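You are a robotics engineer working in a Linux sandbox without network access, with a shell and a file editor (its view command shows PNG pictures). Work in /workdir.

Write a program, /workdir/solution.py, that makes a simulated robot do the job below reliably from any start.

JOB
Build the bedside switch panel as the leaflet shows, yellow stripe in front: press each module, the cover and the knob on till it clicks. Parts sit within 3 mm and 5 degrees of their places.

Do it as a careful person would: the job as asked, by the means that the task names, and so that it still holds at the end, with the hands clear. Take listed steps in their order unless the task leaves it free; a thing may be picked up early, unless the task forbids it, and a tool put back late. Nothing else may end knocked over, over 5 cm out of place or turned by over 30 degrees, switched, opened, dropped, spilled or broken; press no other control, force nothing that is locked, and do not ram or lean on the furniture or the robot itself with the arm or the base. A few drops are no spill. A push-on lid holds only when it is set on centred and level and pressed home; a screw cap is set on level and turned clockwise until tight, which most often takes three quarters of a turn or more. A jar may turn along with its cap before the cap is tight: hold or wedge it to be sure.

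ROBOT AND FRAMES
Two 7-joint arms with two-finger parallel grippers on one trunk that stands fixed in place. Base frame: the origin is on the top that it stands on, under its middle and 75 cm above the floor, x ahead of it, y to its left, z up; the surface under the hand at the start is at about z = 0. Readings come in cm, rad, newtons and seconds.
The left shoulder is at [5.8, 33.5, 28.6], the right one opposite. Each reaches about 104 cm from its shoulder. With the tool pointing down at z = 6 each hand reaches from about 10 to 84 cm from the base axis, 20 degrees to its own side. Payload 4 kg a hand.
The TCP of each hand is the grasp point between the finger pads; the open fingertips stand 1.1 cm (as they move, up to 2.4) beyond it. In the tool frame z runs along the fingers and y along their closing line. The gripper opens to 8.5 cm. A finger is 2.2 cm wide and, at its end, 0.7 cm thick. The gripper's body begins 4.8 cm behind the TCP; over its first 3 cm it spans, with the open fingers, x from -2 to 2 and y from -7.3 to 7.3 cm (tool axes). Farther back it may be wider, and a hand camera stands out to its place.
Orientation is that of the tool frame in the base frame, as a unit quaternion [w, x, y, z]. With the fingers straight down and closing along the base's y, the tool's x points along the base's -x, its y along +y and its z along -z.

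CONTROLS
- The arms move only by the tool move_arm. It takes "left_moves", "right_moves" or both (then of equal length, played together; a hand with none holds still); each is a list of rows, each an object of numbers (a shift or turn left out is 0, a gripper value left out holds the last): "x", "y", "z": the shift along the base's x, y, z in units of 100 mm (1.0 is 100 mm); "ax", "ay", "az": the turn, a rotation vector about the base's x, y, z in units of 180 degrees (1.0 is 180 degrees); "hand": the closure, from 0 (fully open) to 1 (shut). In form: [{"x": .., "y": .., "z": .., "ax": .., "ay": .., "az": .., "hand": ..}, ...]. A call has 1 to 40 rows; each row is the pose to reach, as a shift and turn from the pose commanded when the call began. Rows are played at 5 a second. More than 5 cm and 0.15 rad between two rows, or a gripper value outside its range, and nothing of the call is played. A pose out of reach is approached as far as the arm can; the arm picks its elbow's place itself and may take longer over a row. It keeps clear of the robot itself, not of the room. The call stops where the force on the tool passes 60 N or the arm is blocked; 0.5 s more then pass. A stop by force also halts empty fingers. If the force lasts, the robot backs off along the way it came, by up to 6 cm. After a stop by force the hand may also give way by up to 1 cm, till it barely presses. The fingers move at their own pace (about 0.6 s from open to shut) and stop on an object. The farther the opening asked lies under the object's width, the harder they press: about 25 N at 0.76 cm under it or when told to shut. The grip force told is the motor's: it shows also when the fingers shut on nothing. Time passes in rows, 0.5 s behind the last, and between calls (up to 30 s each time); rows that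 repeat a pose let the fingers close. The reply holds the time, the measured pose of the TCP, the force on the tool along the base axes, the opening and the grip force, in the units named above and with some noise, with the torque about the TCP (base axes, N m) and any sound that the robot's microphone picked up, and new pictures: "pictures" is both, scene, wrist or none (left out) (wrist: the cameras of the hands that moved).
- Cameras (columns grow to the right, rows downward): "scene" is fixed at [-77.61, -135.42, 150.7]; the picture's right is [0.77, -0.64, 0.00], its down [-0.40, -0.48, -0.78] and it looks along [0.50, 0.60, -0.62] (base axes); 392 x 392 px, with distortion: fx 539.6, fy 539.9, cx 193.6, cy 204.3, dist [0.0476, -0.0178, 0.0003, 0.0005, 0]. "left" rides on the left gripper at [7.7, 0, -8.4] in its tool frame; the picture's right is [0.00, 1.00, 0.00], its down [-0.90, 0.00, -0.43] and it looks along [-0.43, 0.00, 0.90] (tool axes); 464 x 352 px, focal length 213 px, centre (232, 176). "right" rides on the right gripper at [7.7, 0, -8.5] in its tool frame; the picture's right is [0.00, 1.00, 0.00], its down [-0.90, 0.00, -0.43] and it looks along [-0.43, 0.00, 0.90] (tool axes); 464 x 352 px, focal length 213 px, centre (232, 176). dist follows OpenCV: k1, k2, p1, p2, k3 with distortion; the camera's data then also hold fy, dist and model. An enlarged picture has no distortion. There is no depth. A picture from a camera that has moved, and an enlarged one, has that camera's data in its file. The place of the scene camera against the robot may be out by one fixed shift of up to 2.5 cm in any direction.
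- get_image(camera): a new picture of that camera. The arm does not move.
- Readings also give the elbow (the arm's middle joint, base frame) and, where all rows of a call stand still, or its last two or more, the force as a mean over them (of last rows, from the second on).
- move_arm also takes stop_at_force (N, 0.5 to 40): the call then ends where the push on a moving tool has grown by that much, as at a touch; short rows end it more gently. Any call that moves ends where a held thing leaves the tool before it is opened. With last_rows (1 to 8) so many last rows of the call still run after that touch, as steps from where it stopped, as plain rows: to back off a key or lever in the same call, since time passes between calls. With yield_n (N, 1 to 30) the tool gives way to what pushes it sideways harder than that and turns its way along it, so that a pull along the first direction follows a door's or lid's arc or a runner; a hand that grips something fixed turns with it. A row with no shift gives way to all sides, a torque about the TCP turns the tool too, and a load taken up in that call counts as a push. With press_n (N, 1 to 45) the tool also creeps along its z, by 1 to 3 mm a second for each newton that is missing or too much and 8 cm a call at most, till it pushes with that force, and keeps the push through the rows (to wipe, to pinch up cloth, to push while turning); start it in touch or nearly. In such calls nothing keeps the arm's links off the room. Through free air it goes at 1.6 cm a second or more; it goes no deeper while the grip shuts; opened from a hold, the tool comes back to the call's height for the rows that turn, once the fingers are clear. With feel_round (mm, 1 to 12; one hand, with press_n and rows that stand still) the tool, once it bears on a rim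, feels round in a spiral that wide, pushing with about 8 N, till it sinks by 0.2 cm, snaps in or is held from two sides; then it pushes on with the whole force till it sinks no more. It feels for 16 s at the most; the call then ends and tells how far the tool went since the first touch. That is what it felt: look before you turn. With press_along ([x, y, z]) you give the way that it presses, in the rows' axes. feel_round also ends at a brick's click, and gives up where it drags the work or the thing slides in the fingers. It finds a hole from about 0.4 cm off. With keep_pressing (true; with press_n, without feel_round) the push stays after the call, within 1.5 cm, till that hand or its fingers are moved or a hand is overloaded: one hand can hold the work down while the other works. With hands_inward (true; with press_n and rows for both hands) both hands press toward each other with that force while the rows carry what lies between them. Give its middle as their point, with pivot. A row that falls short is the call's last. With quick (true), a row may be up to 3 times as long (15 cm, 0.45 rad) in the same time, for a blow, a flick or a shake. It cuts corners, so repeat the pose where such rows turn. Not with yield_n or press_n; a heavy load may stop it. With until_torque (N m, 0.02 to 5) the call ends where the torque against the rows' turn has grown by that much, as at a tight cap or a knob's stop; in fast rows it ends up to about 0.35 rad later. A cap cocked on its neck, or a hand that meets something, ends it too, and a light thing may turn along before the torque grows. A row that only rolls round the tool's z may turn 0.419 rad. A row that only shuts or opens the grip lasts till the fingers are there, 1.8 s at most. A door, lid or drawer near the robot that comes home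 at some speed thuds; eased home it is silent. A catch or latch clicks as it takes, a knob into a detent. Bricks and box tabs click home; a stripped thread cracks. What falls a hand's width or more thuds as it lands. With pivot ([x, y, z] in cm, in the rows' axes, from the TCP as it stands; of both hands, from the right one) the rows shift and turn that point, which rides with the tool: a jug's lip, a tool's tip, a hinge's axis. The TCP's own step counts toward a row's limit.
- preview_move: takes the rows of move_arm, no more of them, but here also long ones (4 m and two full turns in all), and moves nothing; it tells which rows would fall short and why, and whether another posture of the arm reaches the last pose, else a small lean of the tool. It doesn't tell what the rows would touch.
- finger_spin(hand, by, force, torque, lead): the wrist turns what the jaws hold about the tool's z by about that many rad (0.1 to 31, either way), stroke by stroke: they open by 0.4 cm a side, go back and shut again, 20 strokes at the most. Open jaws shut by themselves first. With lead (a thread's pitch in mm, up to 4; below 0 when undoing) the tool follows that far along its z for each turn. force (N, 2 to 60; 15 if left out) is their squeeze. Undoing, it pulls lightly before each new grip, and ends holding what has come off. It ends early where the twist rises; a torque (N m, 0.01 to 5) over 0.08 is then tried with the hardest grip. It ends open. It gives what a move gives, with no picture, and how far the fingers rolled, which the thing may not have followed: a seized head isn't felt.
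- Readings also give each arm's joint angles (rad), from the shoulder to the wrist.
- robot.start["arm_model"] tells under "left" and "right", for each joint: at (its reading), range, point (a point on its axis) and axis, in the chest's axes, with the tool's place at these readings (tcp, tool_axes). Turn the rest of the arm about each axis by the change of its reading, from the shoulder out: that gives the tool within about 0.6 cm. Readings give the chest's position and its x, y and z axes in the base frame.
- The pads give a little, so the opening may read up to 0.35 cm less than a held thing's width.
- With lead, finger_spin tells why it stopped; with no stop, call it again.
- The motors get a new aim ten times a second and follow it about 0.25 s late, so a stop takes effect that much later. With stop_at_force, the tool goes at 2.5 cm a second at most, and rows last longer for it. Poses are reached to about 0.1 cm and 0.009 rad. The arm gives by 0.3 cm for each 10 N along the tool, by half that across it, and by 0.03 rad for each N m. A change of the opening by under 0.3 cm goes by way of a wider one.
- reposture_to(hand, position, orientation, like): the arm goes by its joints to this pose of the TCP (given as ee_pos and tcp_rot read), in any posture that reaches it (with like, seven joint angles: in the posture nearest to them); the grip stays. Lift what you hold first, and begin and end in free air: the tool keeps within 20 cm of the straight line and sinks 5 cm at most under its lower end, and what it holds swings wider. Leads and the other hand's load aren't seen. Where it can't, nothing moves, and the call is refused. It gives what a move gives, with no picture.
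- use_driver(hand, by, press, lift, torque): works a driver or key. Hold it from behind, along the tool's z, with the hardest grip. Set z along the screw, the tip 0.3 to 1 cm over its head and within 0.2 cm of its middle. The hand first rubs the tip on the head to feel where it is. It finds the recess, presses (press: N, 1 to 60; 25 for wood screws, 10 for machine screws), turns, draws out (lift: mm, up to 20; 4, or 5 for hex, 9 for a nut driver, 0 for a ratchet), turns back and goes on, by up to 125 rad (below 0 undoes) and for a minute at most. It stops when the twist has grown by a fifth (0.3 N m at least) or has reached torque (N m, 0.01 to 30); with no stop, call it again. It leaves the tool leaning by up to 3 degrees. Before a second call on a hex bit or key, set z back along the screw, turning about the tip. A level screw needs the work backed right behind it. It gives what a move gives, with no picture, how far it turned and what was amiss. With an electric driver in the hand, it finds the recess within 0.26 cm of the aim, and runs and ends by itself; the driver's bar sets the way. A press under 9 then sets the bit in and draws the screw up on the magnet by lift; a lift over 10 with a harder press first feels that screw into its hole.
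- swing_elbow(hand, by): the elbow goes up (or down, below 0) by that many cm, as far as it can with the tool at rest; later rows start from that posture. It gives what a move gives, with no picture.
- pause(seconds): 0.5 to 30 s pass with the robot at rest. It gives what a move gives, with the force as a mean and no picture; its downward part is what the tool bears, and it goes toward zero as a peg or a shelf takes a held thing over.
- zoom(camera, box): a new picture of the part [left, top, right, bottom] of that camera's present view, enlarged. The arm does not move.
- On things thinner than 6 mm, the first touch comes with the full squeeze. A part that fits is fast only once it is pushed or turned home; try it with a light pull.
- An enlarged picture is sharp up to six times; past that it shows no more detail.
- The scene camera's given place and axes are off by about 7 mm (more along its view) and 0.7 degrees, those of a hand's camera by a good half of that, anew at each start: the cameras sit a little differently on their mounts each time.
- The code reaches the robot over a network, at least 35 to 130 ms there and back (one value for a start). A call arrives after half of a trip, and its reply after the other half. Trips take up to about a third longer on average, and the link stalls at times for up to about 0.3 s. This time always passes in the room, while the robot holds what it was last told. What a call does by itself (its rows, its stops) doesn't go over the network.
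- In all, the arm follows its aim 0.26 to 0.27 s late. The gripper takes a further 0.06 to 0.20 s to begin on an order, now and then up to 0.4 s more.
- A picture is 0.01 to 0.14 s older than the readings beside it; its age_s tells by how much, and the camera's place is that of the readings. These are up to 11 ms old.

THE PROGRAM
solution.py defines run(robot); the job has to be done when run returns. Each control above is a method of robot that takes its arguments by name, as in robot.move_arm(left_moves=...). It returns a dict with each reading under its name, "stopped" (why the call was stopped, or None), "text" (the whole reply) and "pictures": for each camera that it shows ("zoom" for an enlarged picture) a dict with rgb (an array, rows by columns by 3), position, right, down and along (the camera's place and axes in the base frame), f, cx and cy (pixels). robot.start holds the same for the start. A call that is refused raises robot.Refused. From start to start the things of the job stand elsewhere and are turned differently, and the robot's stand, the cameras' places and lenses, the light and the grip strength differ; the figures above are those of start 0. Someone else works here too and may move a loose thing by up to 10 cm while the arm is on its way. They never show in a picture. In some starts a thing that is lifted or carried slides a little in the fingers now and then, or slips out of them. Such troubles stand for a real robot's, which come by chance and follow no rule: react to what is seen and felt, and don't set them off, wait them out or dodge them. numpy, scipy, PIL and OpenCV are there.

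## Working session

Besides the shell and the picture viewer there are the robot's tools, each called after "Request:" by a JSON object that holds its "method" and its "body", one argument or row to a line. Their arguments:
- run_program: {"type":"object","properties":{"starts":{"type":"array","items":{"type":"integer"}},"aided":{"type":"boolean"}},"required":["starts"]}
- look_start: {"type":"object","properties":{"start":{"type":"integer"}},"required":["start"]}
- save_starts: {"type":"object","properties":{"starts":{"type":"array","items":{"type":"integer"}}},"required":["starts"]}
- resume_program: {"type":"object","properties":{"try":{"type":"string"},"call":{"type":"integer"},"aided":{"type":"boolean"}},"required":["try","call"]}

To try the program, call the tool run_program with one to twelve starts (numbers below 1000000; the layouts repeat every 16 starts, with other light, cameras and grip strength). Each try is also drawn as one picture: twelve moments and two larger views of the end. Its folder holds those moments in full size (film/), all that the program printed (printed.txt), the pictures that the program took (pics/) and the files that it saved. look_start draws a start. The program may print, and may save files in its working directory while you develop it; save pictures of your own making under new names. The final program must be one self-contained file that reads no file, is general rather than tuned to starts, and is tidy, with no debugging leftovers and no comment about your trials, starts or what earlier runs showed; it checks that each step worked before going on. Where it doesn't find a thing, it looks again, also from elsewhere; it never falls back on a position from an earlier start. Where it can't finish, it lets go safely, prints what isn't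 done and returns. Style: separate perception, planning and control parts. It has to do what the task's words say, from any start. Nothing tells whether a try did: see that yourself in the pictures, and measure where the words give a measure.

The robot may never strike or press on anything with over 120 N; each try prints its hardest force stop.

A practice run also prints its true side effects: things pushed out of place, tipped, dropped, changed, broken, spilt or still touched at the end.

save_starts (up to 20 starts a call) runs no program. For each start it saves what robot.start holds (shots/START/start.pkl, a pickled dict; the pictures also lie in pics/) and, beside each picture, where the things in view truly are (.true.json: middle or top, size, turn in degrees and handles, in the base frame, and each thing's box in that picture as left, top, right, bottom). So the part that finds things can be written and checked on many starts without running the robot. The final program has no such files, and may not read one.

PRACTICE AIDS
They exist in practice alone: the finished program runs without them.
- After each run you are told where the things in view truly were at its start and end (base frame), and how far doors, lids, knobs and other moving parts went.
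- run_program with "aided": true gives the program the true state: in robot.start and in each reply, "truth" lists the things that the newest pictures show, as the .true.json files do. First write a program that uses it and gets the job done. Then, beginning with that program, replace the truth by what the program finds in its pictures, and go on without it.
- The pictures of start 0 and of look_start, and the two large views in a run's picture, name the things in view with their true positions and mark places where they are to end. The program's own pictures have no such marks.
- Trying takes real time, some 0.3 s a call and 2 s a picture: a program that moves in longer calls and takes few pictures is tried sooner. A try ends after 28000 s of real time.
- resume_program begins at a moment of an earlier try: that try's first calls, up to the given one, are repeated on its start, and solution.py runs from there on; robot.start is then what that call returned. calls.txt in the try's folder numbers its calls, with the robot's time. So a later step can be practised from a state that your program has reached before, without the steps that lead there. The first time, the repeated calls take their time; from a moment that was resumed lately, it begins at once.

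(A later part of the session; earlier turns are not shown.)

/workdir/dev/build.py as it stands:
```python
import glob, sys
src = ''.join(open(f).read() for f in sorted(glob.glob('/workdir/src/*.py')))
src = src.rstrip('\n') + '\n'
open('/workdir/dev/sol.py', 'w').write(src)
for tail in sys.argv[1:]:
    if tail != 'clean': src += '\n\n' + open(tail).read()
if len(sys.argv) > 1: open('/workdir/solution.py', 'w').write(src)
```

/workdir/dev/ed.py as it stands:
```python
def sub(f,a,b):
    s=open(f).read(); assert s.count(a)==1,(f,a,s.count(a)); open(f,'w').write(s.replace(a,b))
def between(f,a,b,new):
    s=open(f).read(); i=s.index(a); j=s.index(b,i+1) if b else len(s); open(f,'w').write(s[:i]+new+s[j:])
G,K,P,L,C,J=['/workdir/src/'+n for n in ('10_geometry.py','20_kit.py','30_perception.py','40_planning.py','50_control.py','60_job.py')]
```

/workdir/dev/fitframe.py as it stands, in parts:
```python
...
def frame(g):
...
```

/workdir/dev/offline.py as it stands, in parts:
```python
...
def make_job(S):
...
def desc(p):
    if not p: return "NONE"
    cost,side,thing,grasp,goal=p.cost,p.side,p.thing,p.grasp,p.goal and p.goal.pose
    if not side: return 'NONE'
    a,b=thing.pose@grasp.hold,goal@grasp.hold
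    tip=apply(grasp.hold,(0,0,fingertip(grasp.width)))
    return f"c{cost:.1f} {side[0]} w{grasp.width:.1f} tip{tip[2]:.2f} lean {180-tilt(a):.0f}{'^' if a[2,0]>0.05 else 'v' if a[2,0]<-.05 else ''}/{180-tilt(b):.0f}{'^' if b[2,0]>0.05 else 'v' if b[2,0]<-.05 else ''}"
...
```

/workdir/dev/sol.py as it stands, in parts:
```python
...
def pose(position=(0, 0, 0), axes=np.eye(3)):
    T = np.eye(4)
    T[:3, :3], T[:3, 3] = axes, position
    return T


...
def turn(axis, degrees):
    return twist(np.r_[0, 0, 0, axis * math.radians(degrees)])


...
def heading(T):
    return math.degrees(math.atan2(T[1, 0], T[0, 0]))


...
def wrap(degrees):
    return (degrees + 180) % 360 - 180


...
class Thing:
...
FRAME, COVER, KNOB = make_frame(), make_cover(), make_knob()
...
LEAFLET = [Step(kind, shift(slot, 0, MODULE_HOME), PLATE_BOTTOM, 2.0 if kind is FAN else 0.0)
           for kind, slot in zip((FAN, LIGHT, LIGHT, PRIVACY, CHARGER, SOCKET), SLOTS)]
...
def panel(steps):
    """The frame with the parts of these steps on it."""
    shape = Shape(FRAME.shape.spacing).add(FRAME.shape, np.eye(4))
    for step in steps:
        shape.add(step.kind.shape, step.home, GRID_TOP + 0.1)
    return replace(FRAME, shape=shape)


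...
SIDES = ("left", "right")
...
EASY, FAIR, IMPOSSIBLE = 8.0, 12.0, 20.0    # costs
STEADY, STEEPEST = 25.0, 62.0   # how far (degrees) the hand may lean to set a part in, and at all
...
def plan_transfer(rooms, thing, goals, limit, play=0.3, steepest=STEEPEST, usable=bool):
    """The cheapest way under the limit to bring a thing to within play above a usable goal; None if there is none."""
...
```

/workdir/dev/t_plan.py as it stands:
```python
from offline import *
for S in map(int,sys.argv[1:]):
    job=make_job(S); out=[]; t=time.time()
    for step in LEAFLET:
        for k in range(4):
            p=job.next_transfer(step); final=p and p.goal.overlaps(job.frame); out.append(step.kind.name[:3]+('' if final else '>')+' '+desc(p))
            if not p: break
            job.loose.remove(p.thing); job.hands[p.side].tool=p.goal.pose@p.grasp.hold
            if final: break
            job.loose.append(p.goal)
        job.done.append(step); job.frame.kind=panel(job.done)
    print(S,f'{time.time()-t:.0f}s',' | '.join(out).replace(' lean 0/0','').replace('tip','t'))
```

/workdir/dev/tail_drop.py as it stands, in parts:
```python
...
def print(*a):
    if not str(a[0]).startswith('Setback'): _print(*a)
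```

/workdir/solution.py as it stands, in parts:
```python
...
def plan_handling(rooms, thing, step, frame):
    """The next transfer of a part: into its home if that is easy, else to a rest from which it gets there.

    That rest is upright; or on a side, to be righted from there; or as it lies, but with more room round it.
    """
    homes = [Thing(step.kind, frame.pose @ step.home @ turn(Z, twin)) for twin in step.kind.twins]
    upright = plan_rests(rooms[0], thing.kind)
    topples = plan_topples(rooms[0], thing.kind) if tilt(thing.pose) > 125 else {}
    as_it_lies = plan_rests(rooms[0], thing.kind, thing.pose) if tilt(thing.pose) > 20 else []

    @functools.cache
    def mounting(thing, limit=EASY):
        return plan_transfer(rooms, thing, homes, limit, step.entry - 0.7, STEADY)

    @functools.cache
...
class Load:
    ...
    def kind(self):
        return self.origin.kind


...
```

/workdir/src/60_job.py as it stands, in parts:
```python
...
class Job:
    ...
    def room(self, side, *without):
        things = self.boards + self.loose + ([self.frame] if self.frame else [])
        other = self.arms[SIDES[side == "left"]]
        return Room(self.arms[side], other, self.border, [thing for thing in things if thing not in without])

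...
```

View /tmp/knob7015.png

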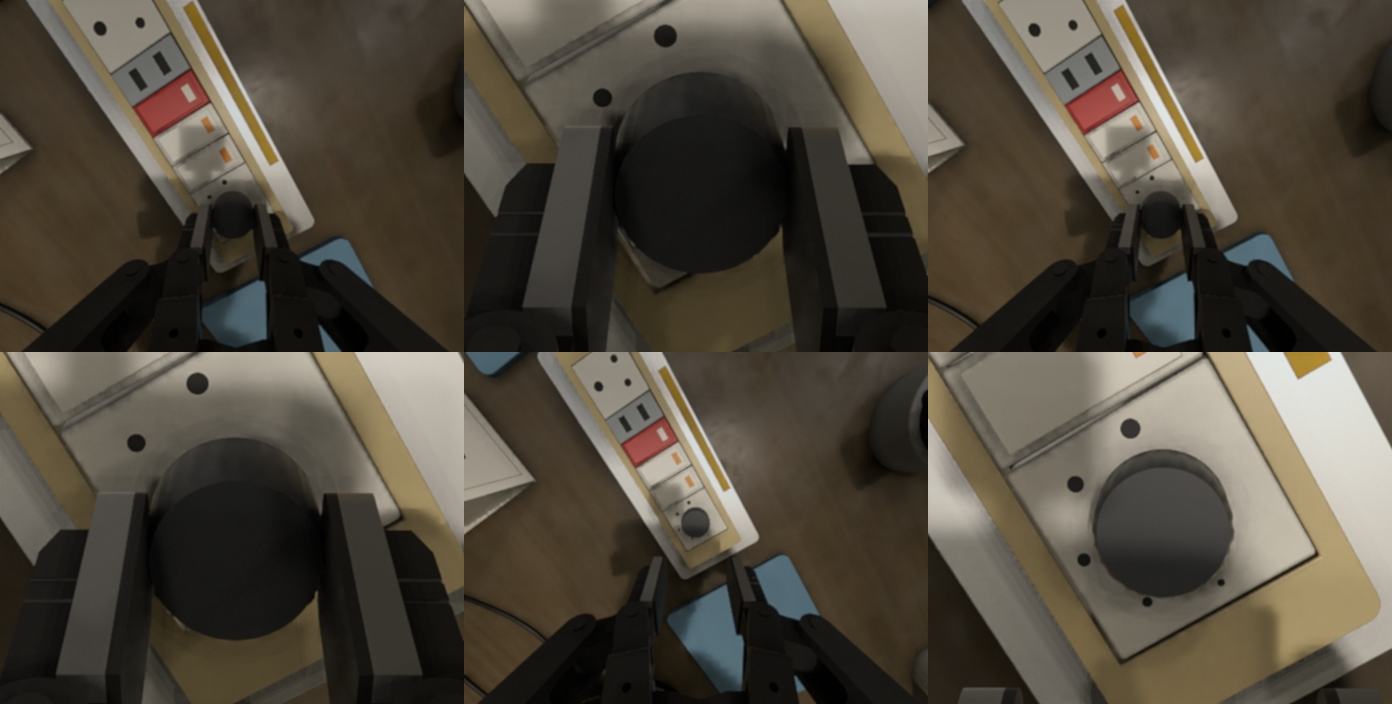

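```bash
cd /workdir/dev; export OMP_NUM_THREADS=1; sed -n 1,60p offline.py; cat > t_knob.py <<'EOF'
from offline import *
for S in range(16):
    job=make_job(S); knob=[t for t in job.loose if t.kind is KNOB][0]
    job.loose=[knob]; job.done=LEAFLET[:7]; job.frame.kind=panel(job.done); step=LEAFLET[7]
    rooms=[job.room(s,knob) for s in SIDES]; out=[]
    for tw in (KNOB.twins,(0,)):
        homes=[Thing(KNOB,job.frame.pose@step.home@turn(Z,t)) for t in tw]
        p=plan_transfer(rooms,knob,homes,IMPOSSIBLE,step.entry-0.7,STEADY)
        out.append(desc(p)+' turn %.0f'%wrap(heading(p.goal.pose)-heading(job.frame.pose)))
    print(S,' || '.join(out))
EOF
python3 t_knob.py
```

```text
from tools import *
import pickle, json, glob
class FakeRobot:
    Refused=KeyError
    def __init__(s,start): s.start=start
def board(c,size,yaw):
    shape=Shape(1); shape.solid((0,0,BOARD_TOP/2),(*size,BOARD_TOP))
    return Thing(Kind('board',shape,(*size,BOARD_TOP)),shift(c[0],c[1])@turn(Z,yaw))
def true_list(S):
    out={}
    for f in glob.glob(f'/workdir/shots/{S}/pics/*.true.json'):
        d=json.load(open(f)); d=d if isinstance(d,list) else d.get('things',d.get('truth'))
        for t in d: out[(t['name'],tuple(t.get('centre',t.get('top',()))))]=t
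    return list(out.values())
def make_job(S):
    st=pickle.load(open(f'/workdir/shots/{S}/start.pkl','rb')); job=Job(FakeRobot(st))
    T=truth(true_list(S)); fr=[t for t in T if t.kind is FRAME][0]; loose=[t for t in T if t.kind is not FRAME]
    cov=[t for t in loose if t.kind is COVER][0]; kn=[t for t in loose if t.kind is KNOB][0]
    if not any(t.kind is SOCKET for t in loose): loose.append(Thing(SOCKET,shift(0,10)@kn.pose))
    x0=17 if kn.pose[0,3]<20 else 22; ym=5*round((kn.pose[1,3]+32)/5)
    c=apply(cov.pose,(0,-4.5,0))
    job.boards=[board((x0+4.5,25.5+ym),(20.3,17.3),-90),board(c,(23.3,17.3),heading(cov.pose))]
    job.frame,job.loose=fr,loose; job.border=work_border(job.boards+[fr])
    if not(abs(wrap(heading(fr.pose)-FRONT))<8 and fr.pose[0,3]>18):
        fr.pose=pose(plan_turning_spot(job.room('left',fr),fr))@turn(Z,FRONT)
    for s in SIDES: job.hands[s].tool=job.arms[s].parking()
    return job
def desc(p):
    if not p: return "NONE"
    cost,side,thing,grasp,goal=p.cost,p.side,p.thing,p.grasp,p.goal and p.goal.pose
    if not side: return 'NONE'
    a,b=thing.pose@grasp.hold,goal@grasp.hold
    tip=apply(grasp.hold,(0,0,fingertip(grasp.width)))
    return f"c{cost:.1f} {side[0]} w{grasp.width:.1f} tip{tip[2]:.2f} lean {180-tilt(a):.0f}{'^' if a[2,0]>0.05 else 'v' if a[2,0]<-.05 else ''}/{180-tilt(b):.0f}{'^' if b[2,0]>0.05 else 'v' if b[2,0]<-.05 else ''}"
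BYNAME={k.name:k for k in (FAN,LIGHT,PRIVACY,CHARGER,SOCKET,COVER,KNOB)}
def restore(job,st):
    job.done=LEAFLET[:st['done']]
    job.boards=[board(T[:2,3],size[:2],heading(T)) for _,size,T,_ in st['boards']]
    job.loose=[Thing(BYNAME[n],T,s) for n,_,T,s in st['loose']]
    job.frame=Thing(panel(job.done),st['frame'][2],st['frame'][3]); job.border=st['border']; job.lost_at=st['lost_at']
    for s in SIDES: job.hands[s].correction=st['corr'][s]; job.hands[s].tool=st['tools'][s]
    return job
def job_at(run,n,log=None):
    log=log or show.load(run)
    f=glob.glob(f'/workdir/runs/{int(run.split(":")[0]):03d}_start'+run.split(':')[1]+'/states.pkl')
    if f: return restore(Job(FakeRobot(log[0][2])),[st for k,_,st in pickle.load(open(f[0],'rb')) if k<=n][-1])
    return restore(Job(FakeRobot(log[0][2])),pickle.load(open(f'/workdir/dev/states/{run}:{n}.pkl','rb')))
0 c3.1 l w2.6 tip0.35 lean 0/0 turn 0 || c3.1 l w2.6 tip0.35 lean 0/0 turn 0
1 c4.1 l w2.6 tip0.60 lean 12v/12v turn 0 || c4.1 l w2.6 tip0.60 lean 12v/12v turn 0
2 c3.0 l w2.6 tip0.35 lean 0/0 turn 0 || c3.0 l w2.6 tip0.35 lean 0/0 turn 0
3 c3.9 l w2.6 tip0.60 lean 12v/12v turn 0 || c3.9 l w2.6 tip0.60 lean 12v/12v turn 0
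4 c4.5 l w2.6 tip0.60 lean 12v/12v turn 0 || c4.5 l w2.6 tip0.60 lean 12v/12v turn 0
5 c4.3 l w2.6 tip0.60 lean 12v/12v turn 0 || c4.3 l w2.6 tip0.60 lean 12v/12v turn 0
6 c4.0 l w2.6 tip0.60 lean 12v/12v turn 0 || c4.0 l w2.6 tip0.60 lean 12v/12v turn 0
7 c4.6 r w2.6 tip0.60 lean 12v/12v turn 0 || c4.6 r w2.6 tip0.60 lean 12v/12v turn 0
8 c3.5 l w2.6 tip0.35 lean 0/0 turn 0 || c3.5 l w2.6 tip0.35 lean 0/0 turn 0
9 c3.2 l w2.6 tip0.35 lean 0/0 turn 0 || c3.2 l w2.6 tip0.35 lean 0/0 turn 0
10 c3.2 l w2.6 tip0.35 lean 0/0 turn 0 || c3.2 l w2.6 tip0.35 lean 0/0 turn 0
11 c3.9 l w2.6 tip0.60 lean 12v/12v turn 0 || c3.9 l w2.6 tip0.60 lean 12v/12v turn 0
12 c3.2 l w2.6 tip0.35 lean 0/0 turn 0 || c3.2 l w2.6 tip0.35 lean 0/0 turn 0
13 c4.1 l w2.6 tip0.60 lean 12v/12v turn 0 || c4.1 l w2.6 tip0.60 lean 12v/12v turn 0
14 c3.9 l w2.6 tip0.60 lean 12v/12v turn 0 || c3.9 l w2.6 tip0.60 lean 12v/12v turn 0
15 c4.3 l w2.6 tip0.60 lean 12v/12v turn -30 || c4.6 l w2.6 tip0.60 lean 12v/12v turn 0
```

```bash
cd /workdir/dev; export OMP_NUM_THREADS=1; cp ../solution.py ../solution_024.py; cat > e3.py <<'EOF'
from ed import *
sub(L, """    homes = [Thing(step.kind, frame.pose @ step.home @ turn(Z, twin)) for twin in step.kind.twins]
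    upright =""", """    twins = (0,) if step.kind.shape.is_round else step.kind.twins      # a round part goes on as it lay
    homes = [Thing(step.kind, frame.pose @ step.home @ turn(Z, twin)) for twin in twins]
    upright =""")
EOF
python3 e3.py; python3 build.py tail_rec.py; cat t_fall.py; (python3 t_plan.py 0 1 2 3 4 5 6 7 > /tmp/p1.txt 2>&1 &) ; python3 t_plan.py 8 9 10 11 12 13 14 15 > /tmp/p2.txt 2>&1; sleep 8; cat /tmp/p1.txt /tmp/p2.txt | sed 's/.*| cov/cov/'
```

```text
from offline import *
from scipy.spatial import ConvexHull
def lies(kind):
    c=kind.shape.corners; com=np.array([0,0,kind.size[2]*(.6 if kind.thickness<kind.size[2] else .5)]); H=ConvexHull(c); out=[]
    for eq,s in zip(H.equations,H.simplices):
        n=eq[:3]; p=com-(com@n+eq[3])*n; A=np.vstack([c[s].T,np.ones(3)]); w=np.linalg.lstsq(A,np.r_[p,1],rcond=None)[0]
        if w.min()>-1e-6 and not any(n@o>.99 for o in out): out.append(n)
    return [pose((0,0,0),Rotation.align_vectors([-Z],[n])[0].as_matrix()) for n in out]
def settle(job,kind,xy,lie,yaw):
    T=shift(*xy)@turn(Z,yaw)@lie@shift(z=-kind.size[2]/2); th=Thing(kind,T); T[2,3]-=th.corners[:,2].min()
    pts=np.vstack([kind.shape.corners,kind.shape.points,kind.shape.solids[:,:3]]); things=job.boards+job.loose+[job.frame]
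    for z in (0,.8,3.5,4.6):
        U=shift(z=z+.001)@T; P=apply(U,pts)
        if min(o.distance(P).min() for o in things)>-.01 and all(Thing(kind,U).distance(apply(o.pose,o.kind.shape.points)).min()>0 for o in job.loose):
            foot=P[P[:,2]<z+.05]
            if z==0 or np.mean([min(o.distance([p])[0] for o in job.boards+[job.frame])<.1 for p in foot])>(.9 if z<1 else .5): return Thing(kind,U)
            return None
def run_case(seed):
    rng=np.random.default_rng(seed); S=rng.integers(16); k=rng.integers(8); job=make_job(S)
    for step in LEAFLET[:k+1]:
        th=min([t for t in job.loose if t.kind is step.kind],key=lambda t:t.pose[1,3]); job.loose.remove(th)
    job.done=LEAFLET[:k]; job.frame.kind=panel(job.done); L=lies(step.kind)
    if step.kind is COVER: L=[np.eye(4)]
    else: L=[l for l in L if tilt(l)>(170 if seed>=1000 else 5)]
    if seed>=1000 and step.kind is COVER: return
    new=None
    for _ in range(200):
        s=rng.random()**2; xy=(1-s)*th.pose[:2,3]+s*(job.frame.pose@step.home)[:2,3]+rng.normal(0,1.5,2)
        new=settle(job,step.kind,xy,L[rng.integers(len(L))],heading(th.pose)+rng.normal(0,10) if step.kind is COVER else rng.uniform(0,360))
        if new: break
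    else: return
    job.loose.append(new); out=[f'{seed} L{S} {step.kind.name[:5]} {new.centre} tilt{tilt(new.pose):.0f} top->{math.degrees(math.atan2(new.pose[1,2],new.pose[0,2])):.0f}']; t=time.time(); final=False
    for n in range(6):
        p=job.next_transfer(step); final=p and p.goal.overlaps(job.frame); out.append(desc(p)+(f' ->{tilt(p.goal.pose):.0f} {p.goal.pose[:2,3].round()}' if p and not final else ''))
        if not p: final=False; break
        job.loose.remove(p.thing)
        if final: break
        job.loose.append(next((b for a,b in plan_topples(job.room('left'),step.kind).items() if np.allclose(a.pose,p.goal.pose)),p.goal))
    print('OK  ' if final else 'FAIL',' | '.join(out).replace(' lean 0/0','').replace('tip','t'),f'{time.time()-t:.0f}s',flush=True)
if __name__=='__main__':
    for seed in eval(sys.argv[1]): run_case(seed)
cov c2.9 l w5.9 t0.05 | kno c3.1 l w2.6 t0.35
cov c3.8 r w5.9 t0.06 lean 12v/12v | kno c4.1 l w2.6 t0.60 lean 12v/12v
cov c2.9 l w5.9 t0.05 | kno c3.0 l w2.6 t0.35
cov c3.3 l w5.9 t0.05 | kno c3.9 l w2.6 t0.60 lean 12v/12v
cov c3.5 l w5.9 t0.05 | kno c4.5 l w2.6 t0.60 lean 12v/12v
cov c3.4 l w5.9 t0.05 | kno c4.3 l w2.6 t0.60 lean 12v/12v
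cov c2.9 l w5.9 t0.05 | kno c4.0 l w2.6 t0.60 lean 12v/12v
cov c4.9 r w5.9 t0.31 lean 22v/22v | kno c4.6 r w2.6 t0.60 lean 12v/12v
cov c3.3 l w5.9 t0.05 | kno c3.5 l w2.6 t0.35
cov c2.8 l w5.9 t0.05 | kno c3.2 l w2.6 t0.35
cov c2.9 l w5.9 t0.05 | kno c3.2 l w2.6 t0.35
cov c3.7 r w5.9 t0.06 lean 12v/12v | kno c3.9 l w2.6 t0.60 lean 12v/12v
cov c2.8 l w5.9 t0.05 | kno c3.2 l w2.6 t0.35
cov c2.9 l w5.9 t0.05 | kno c4.1 l w2.6 t0.60 lean 12v/12v
cov c3.8 r w5.9 t0.06 lean 12v/12v | kno c3.9 l w2.6 t0.60 lean 12v/12v
cov c4.6 r w5.9 t0.31 lean 22v/22v | kno c4.6 l w2.6 t0.60 lean 12v/12v
```

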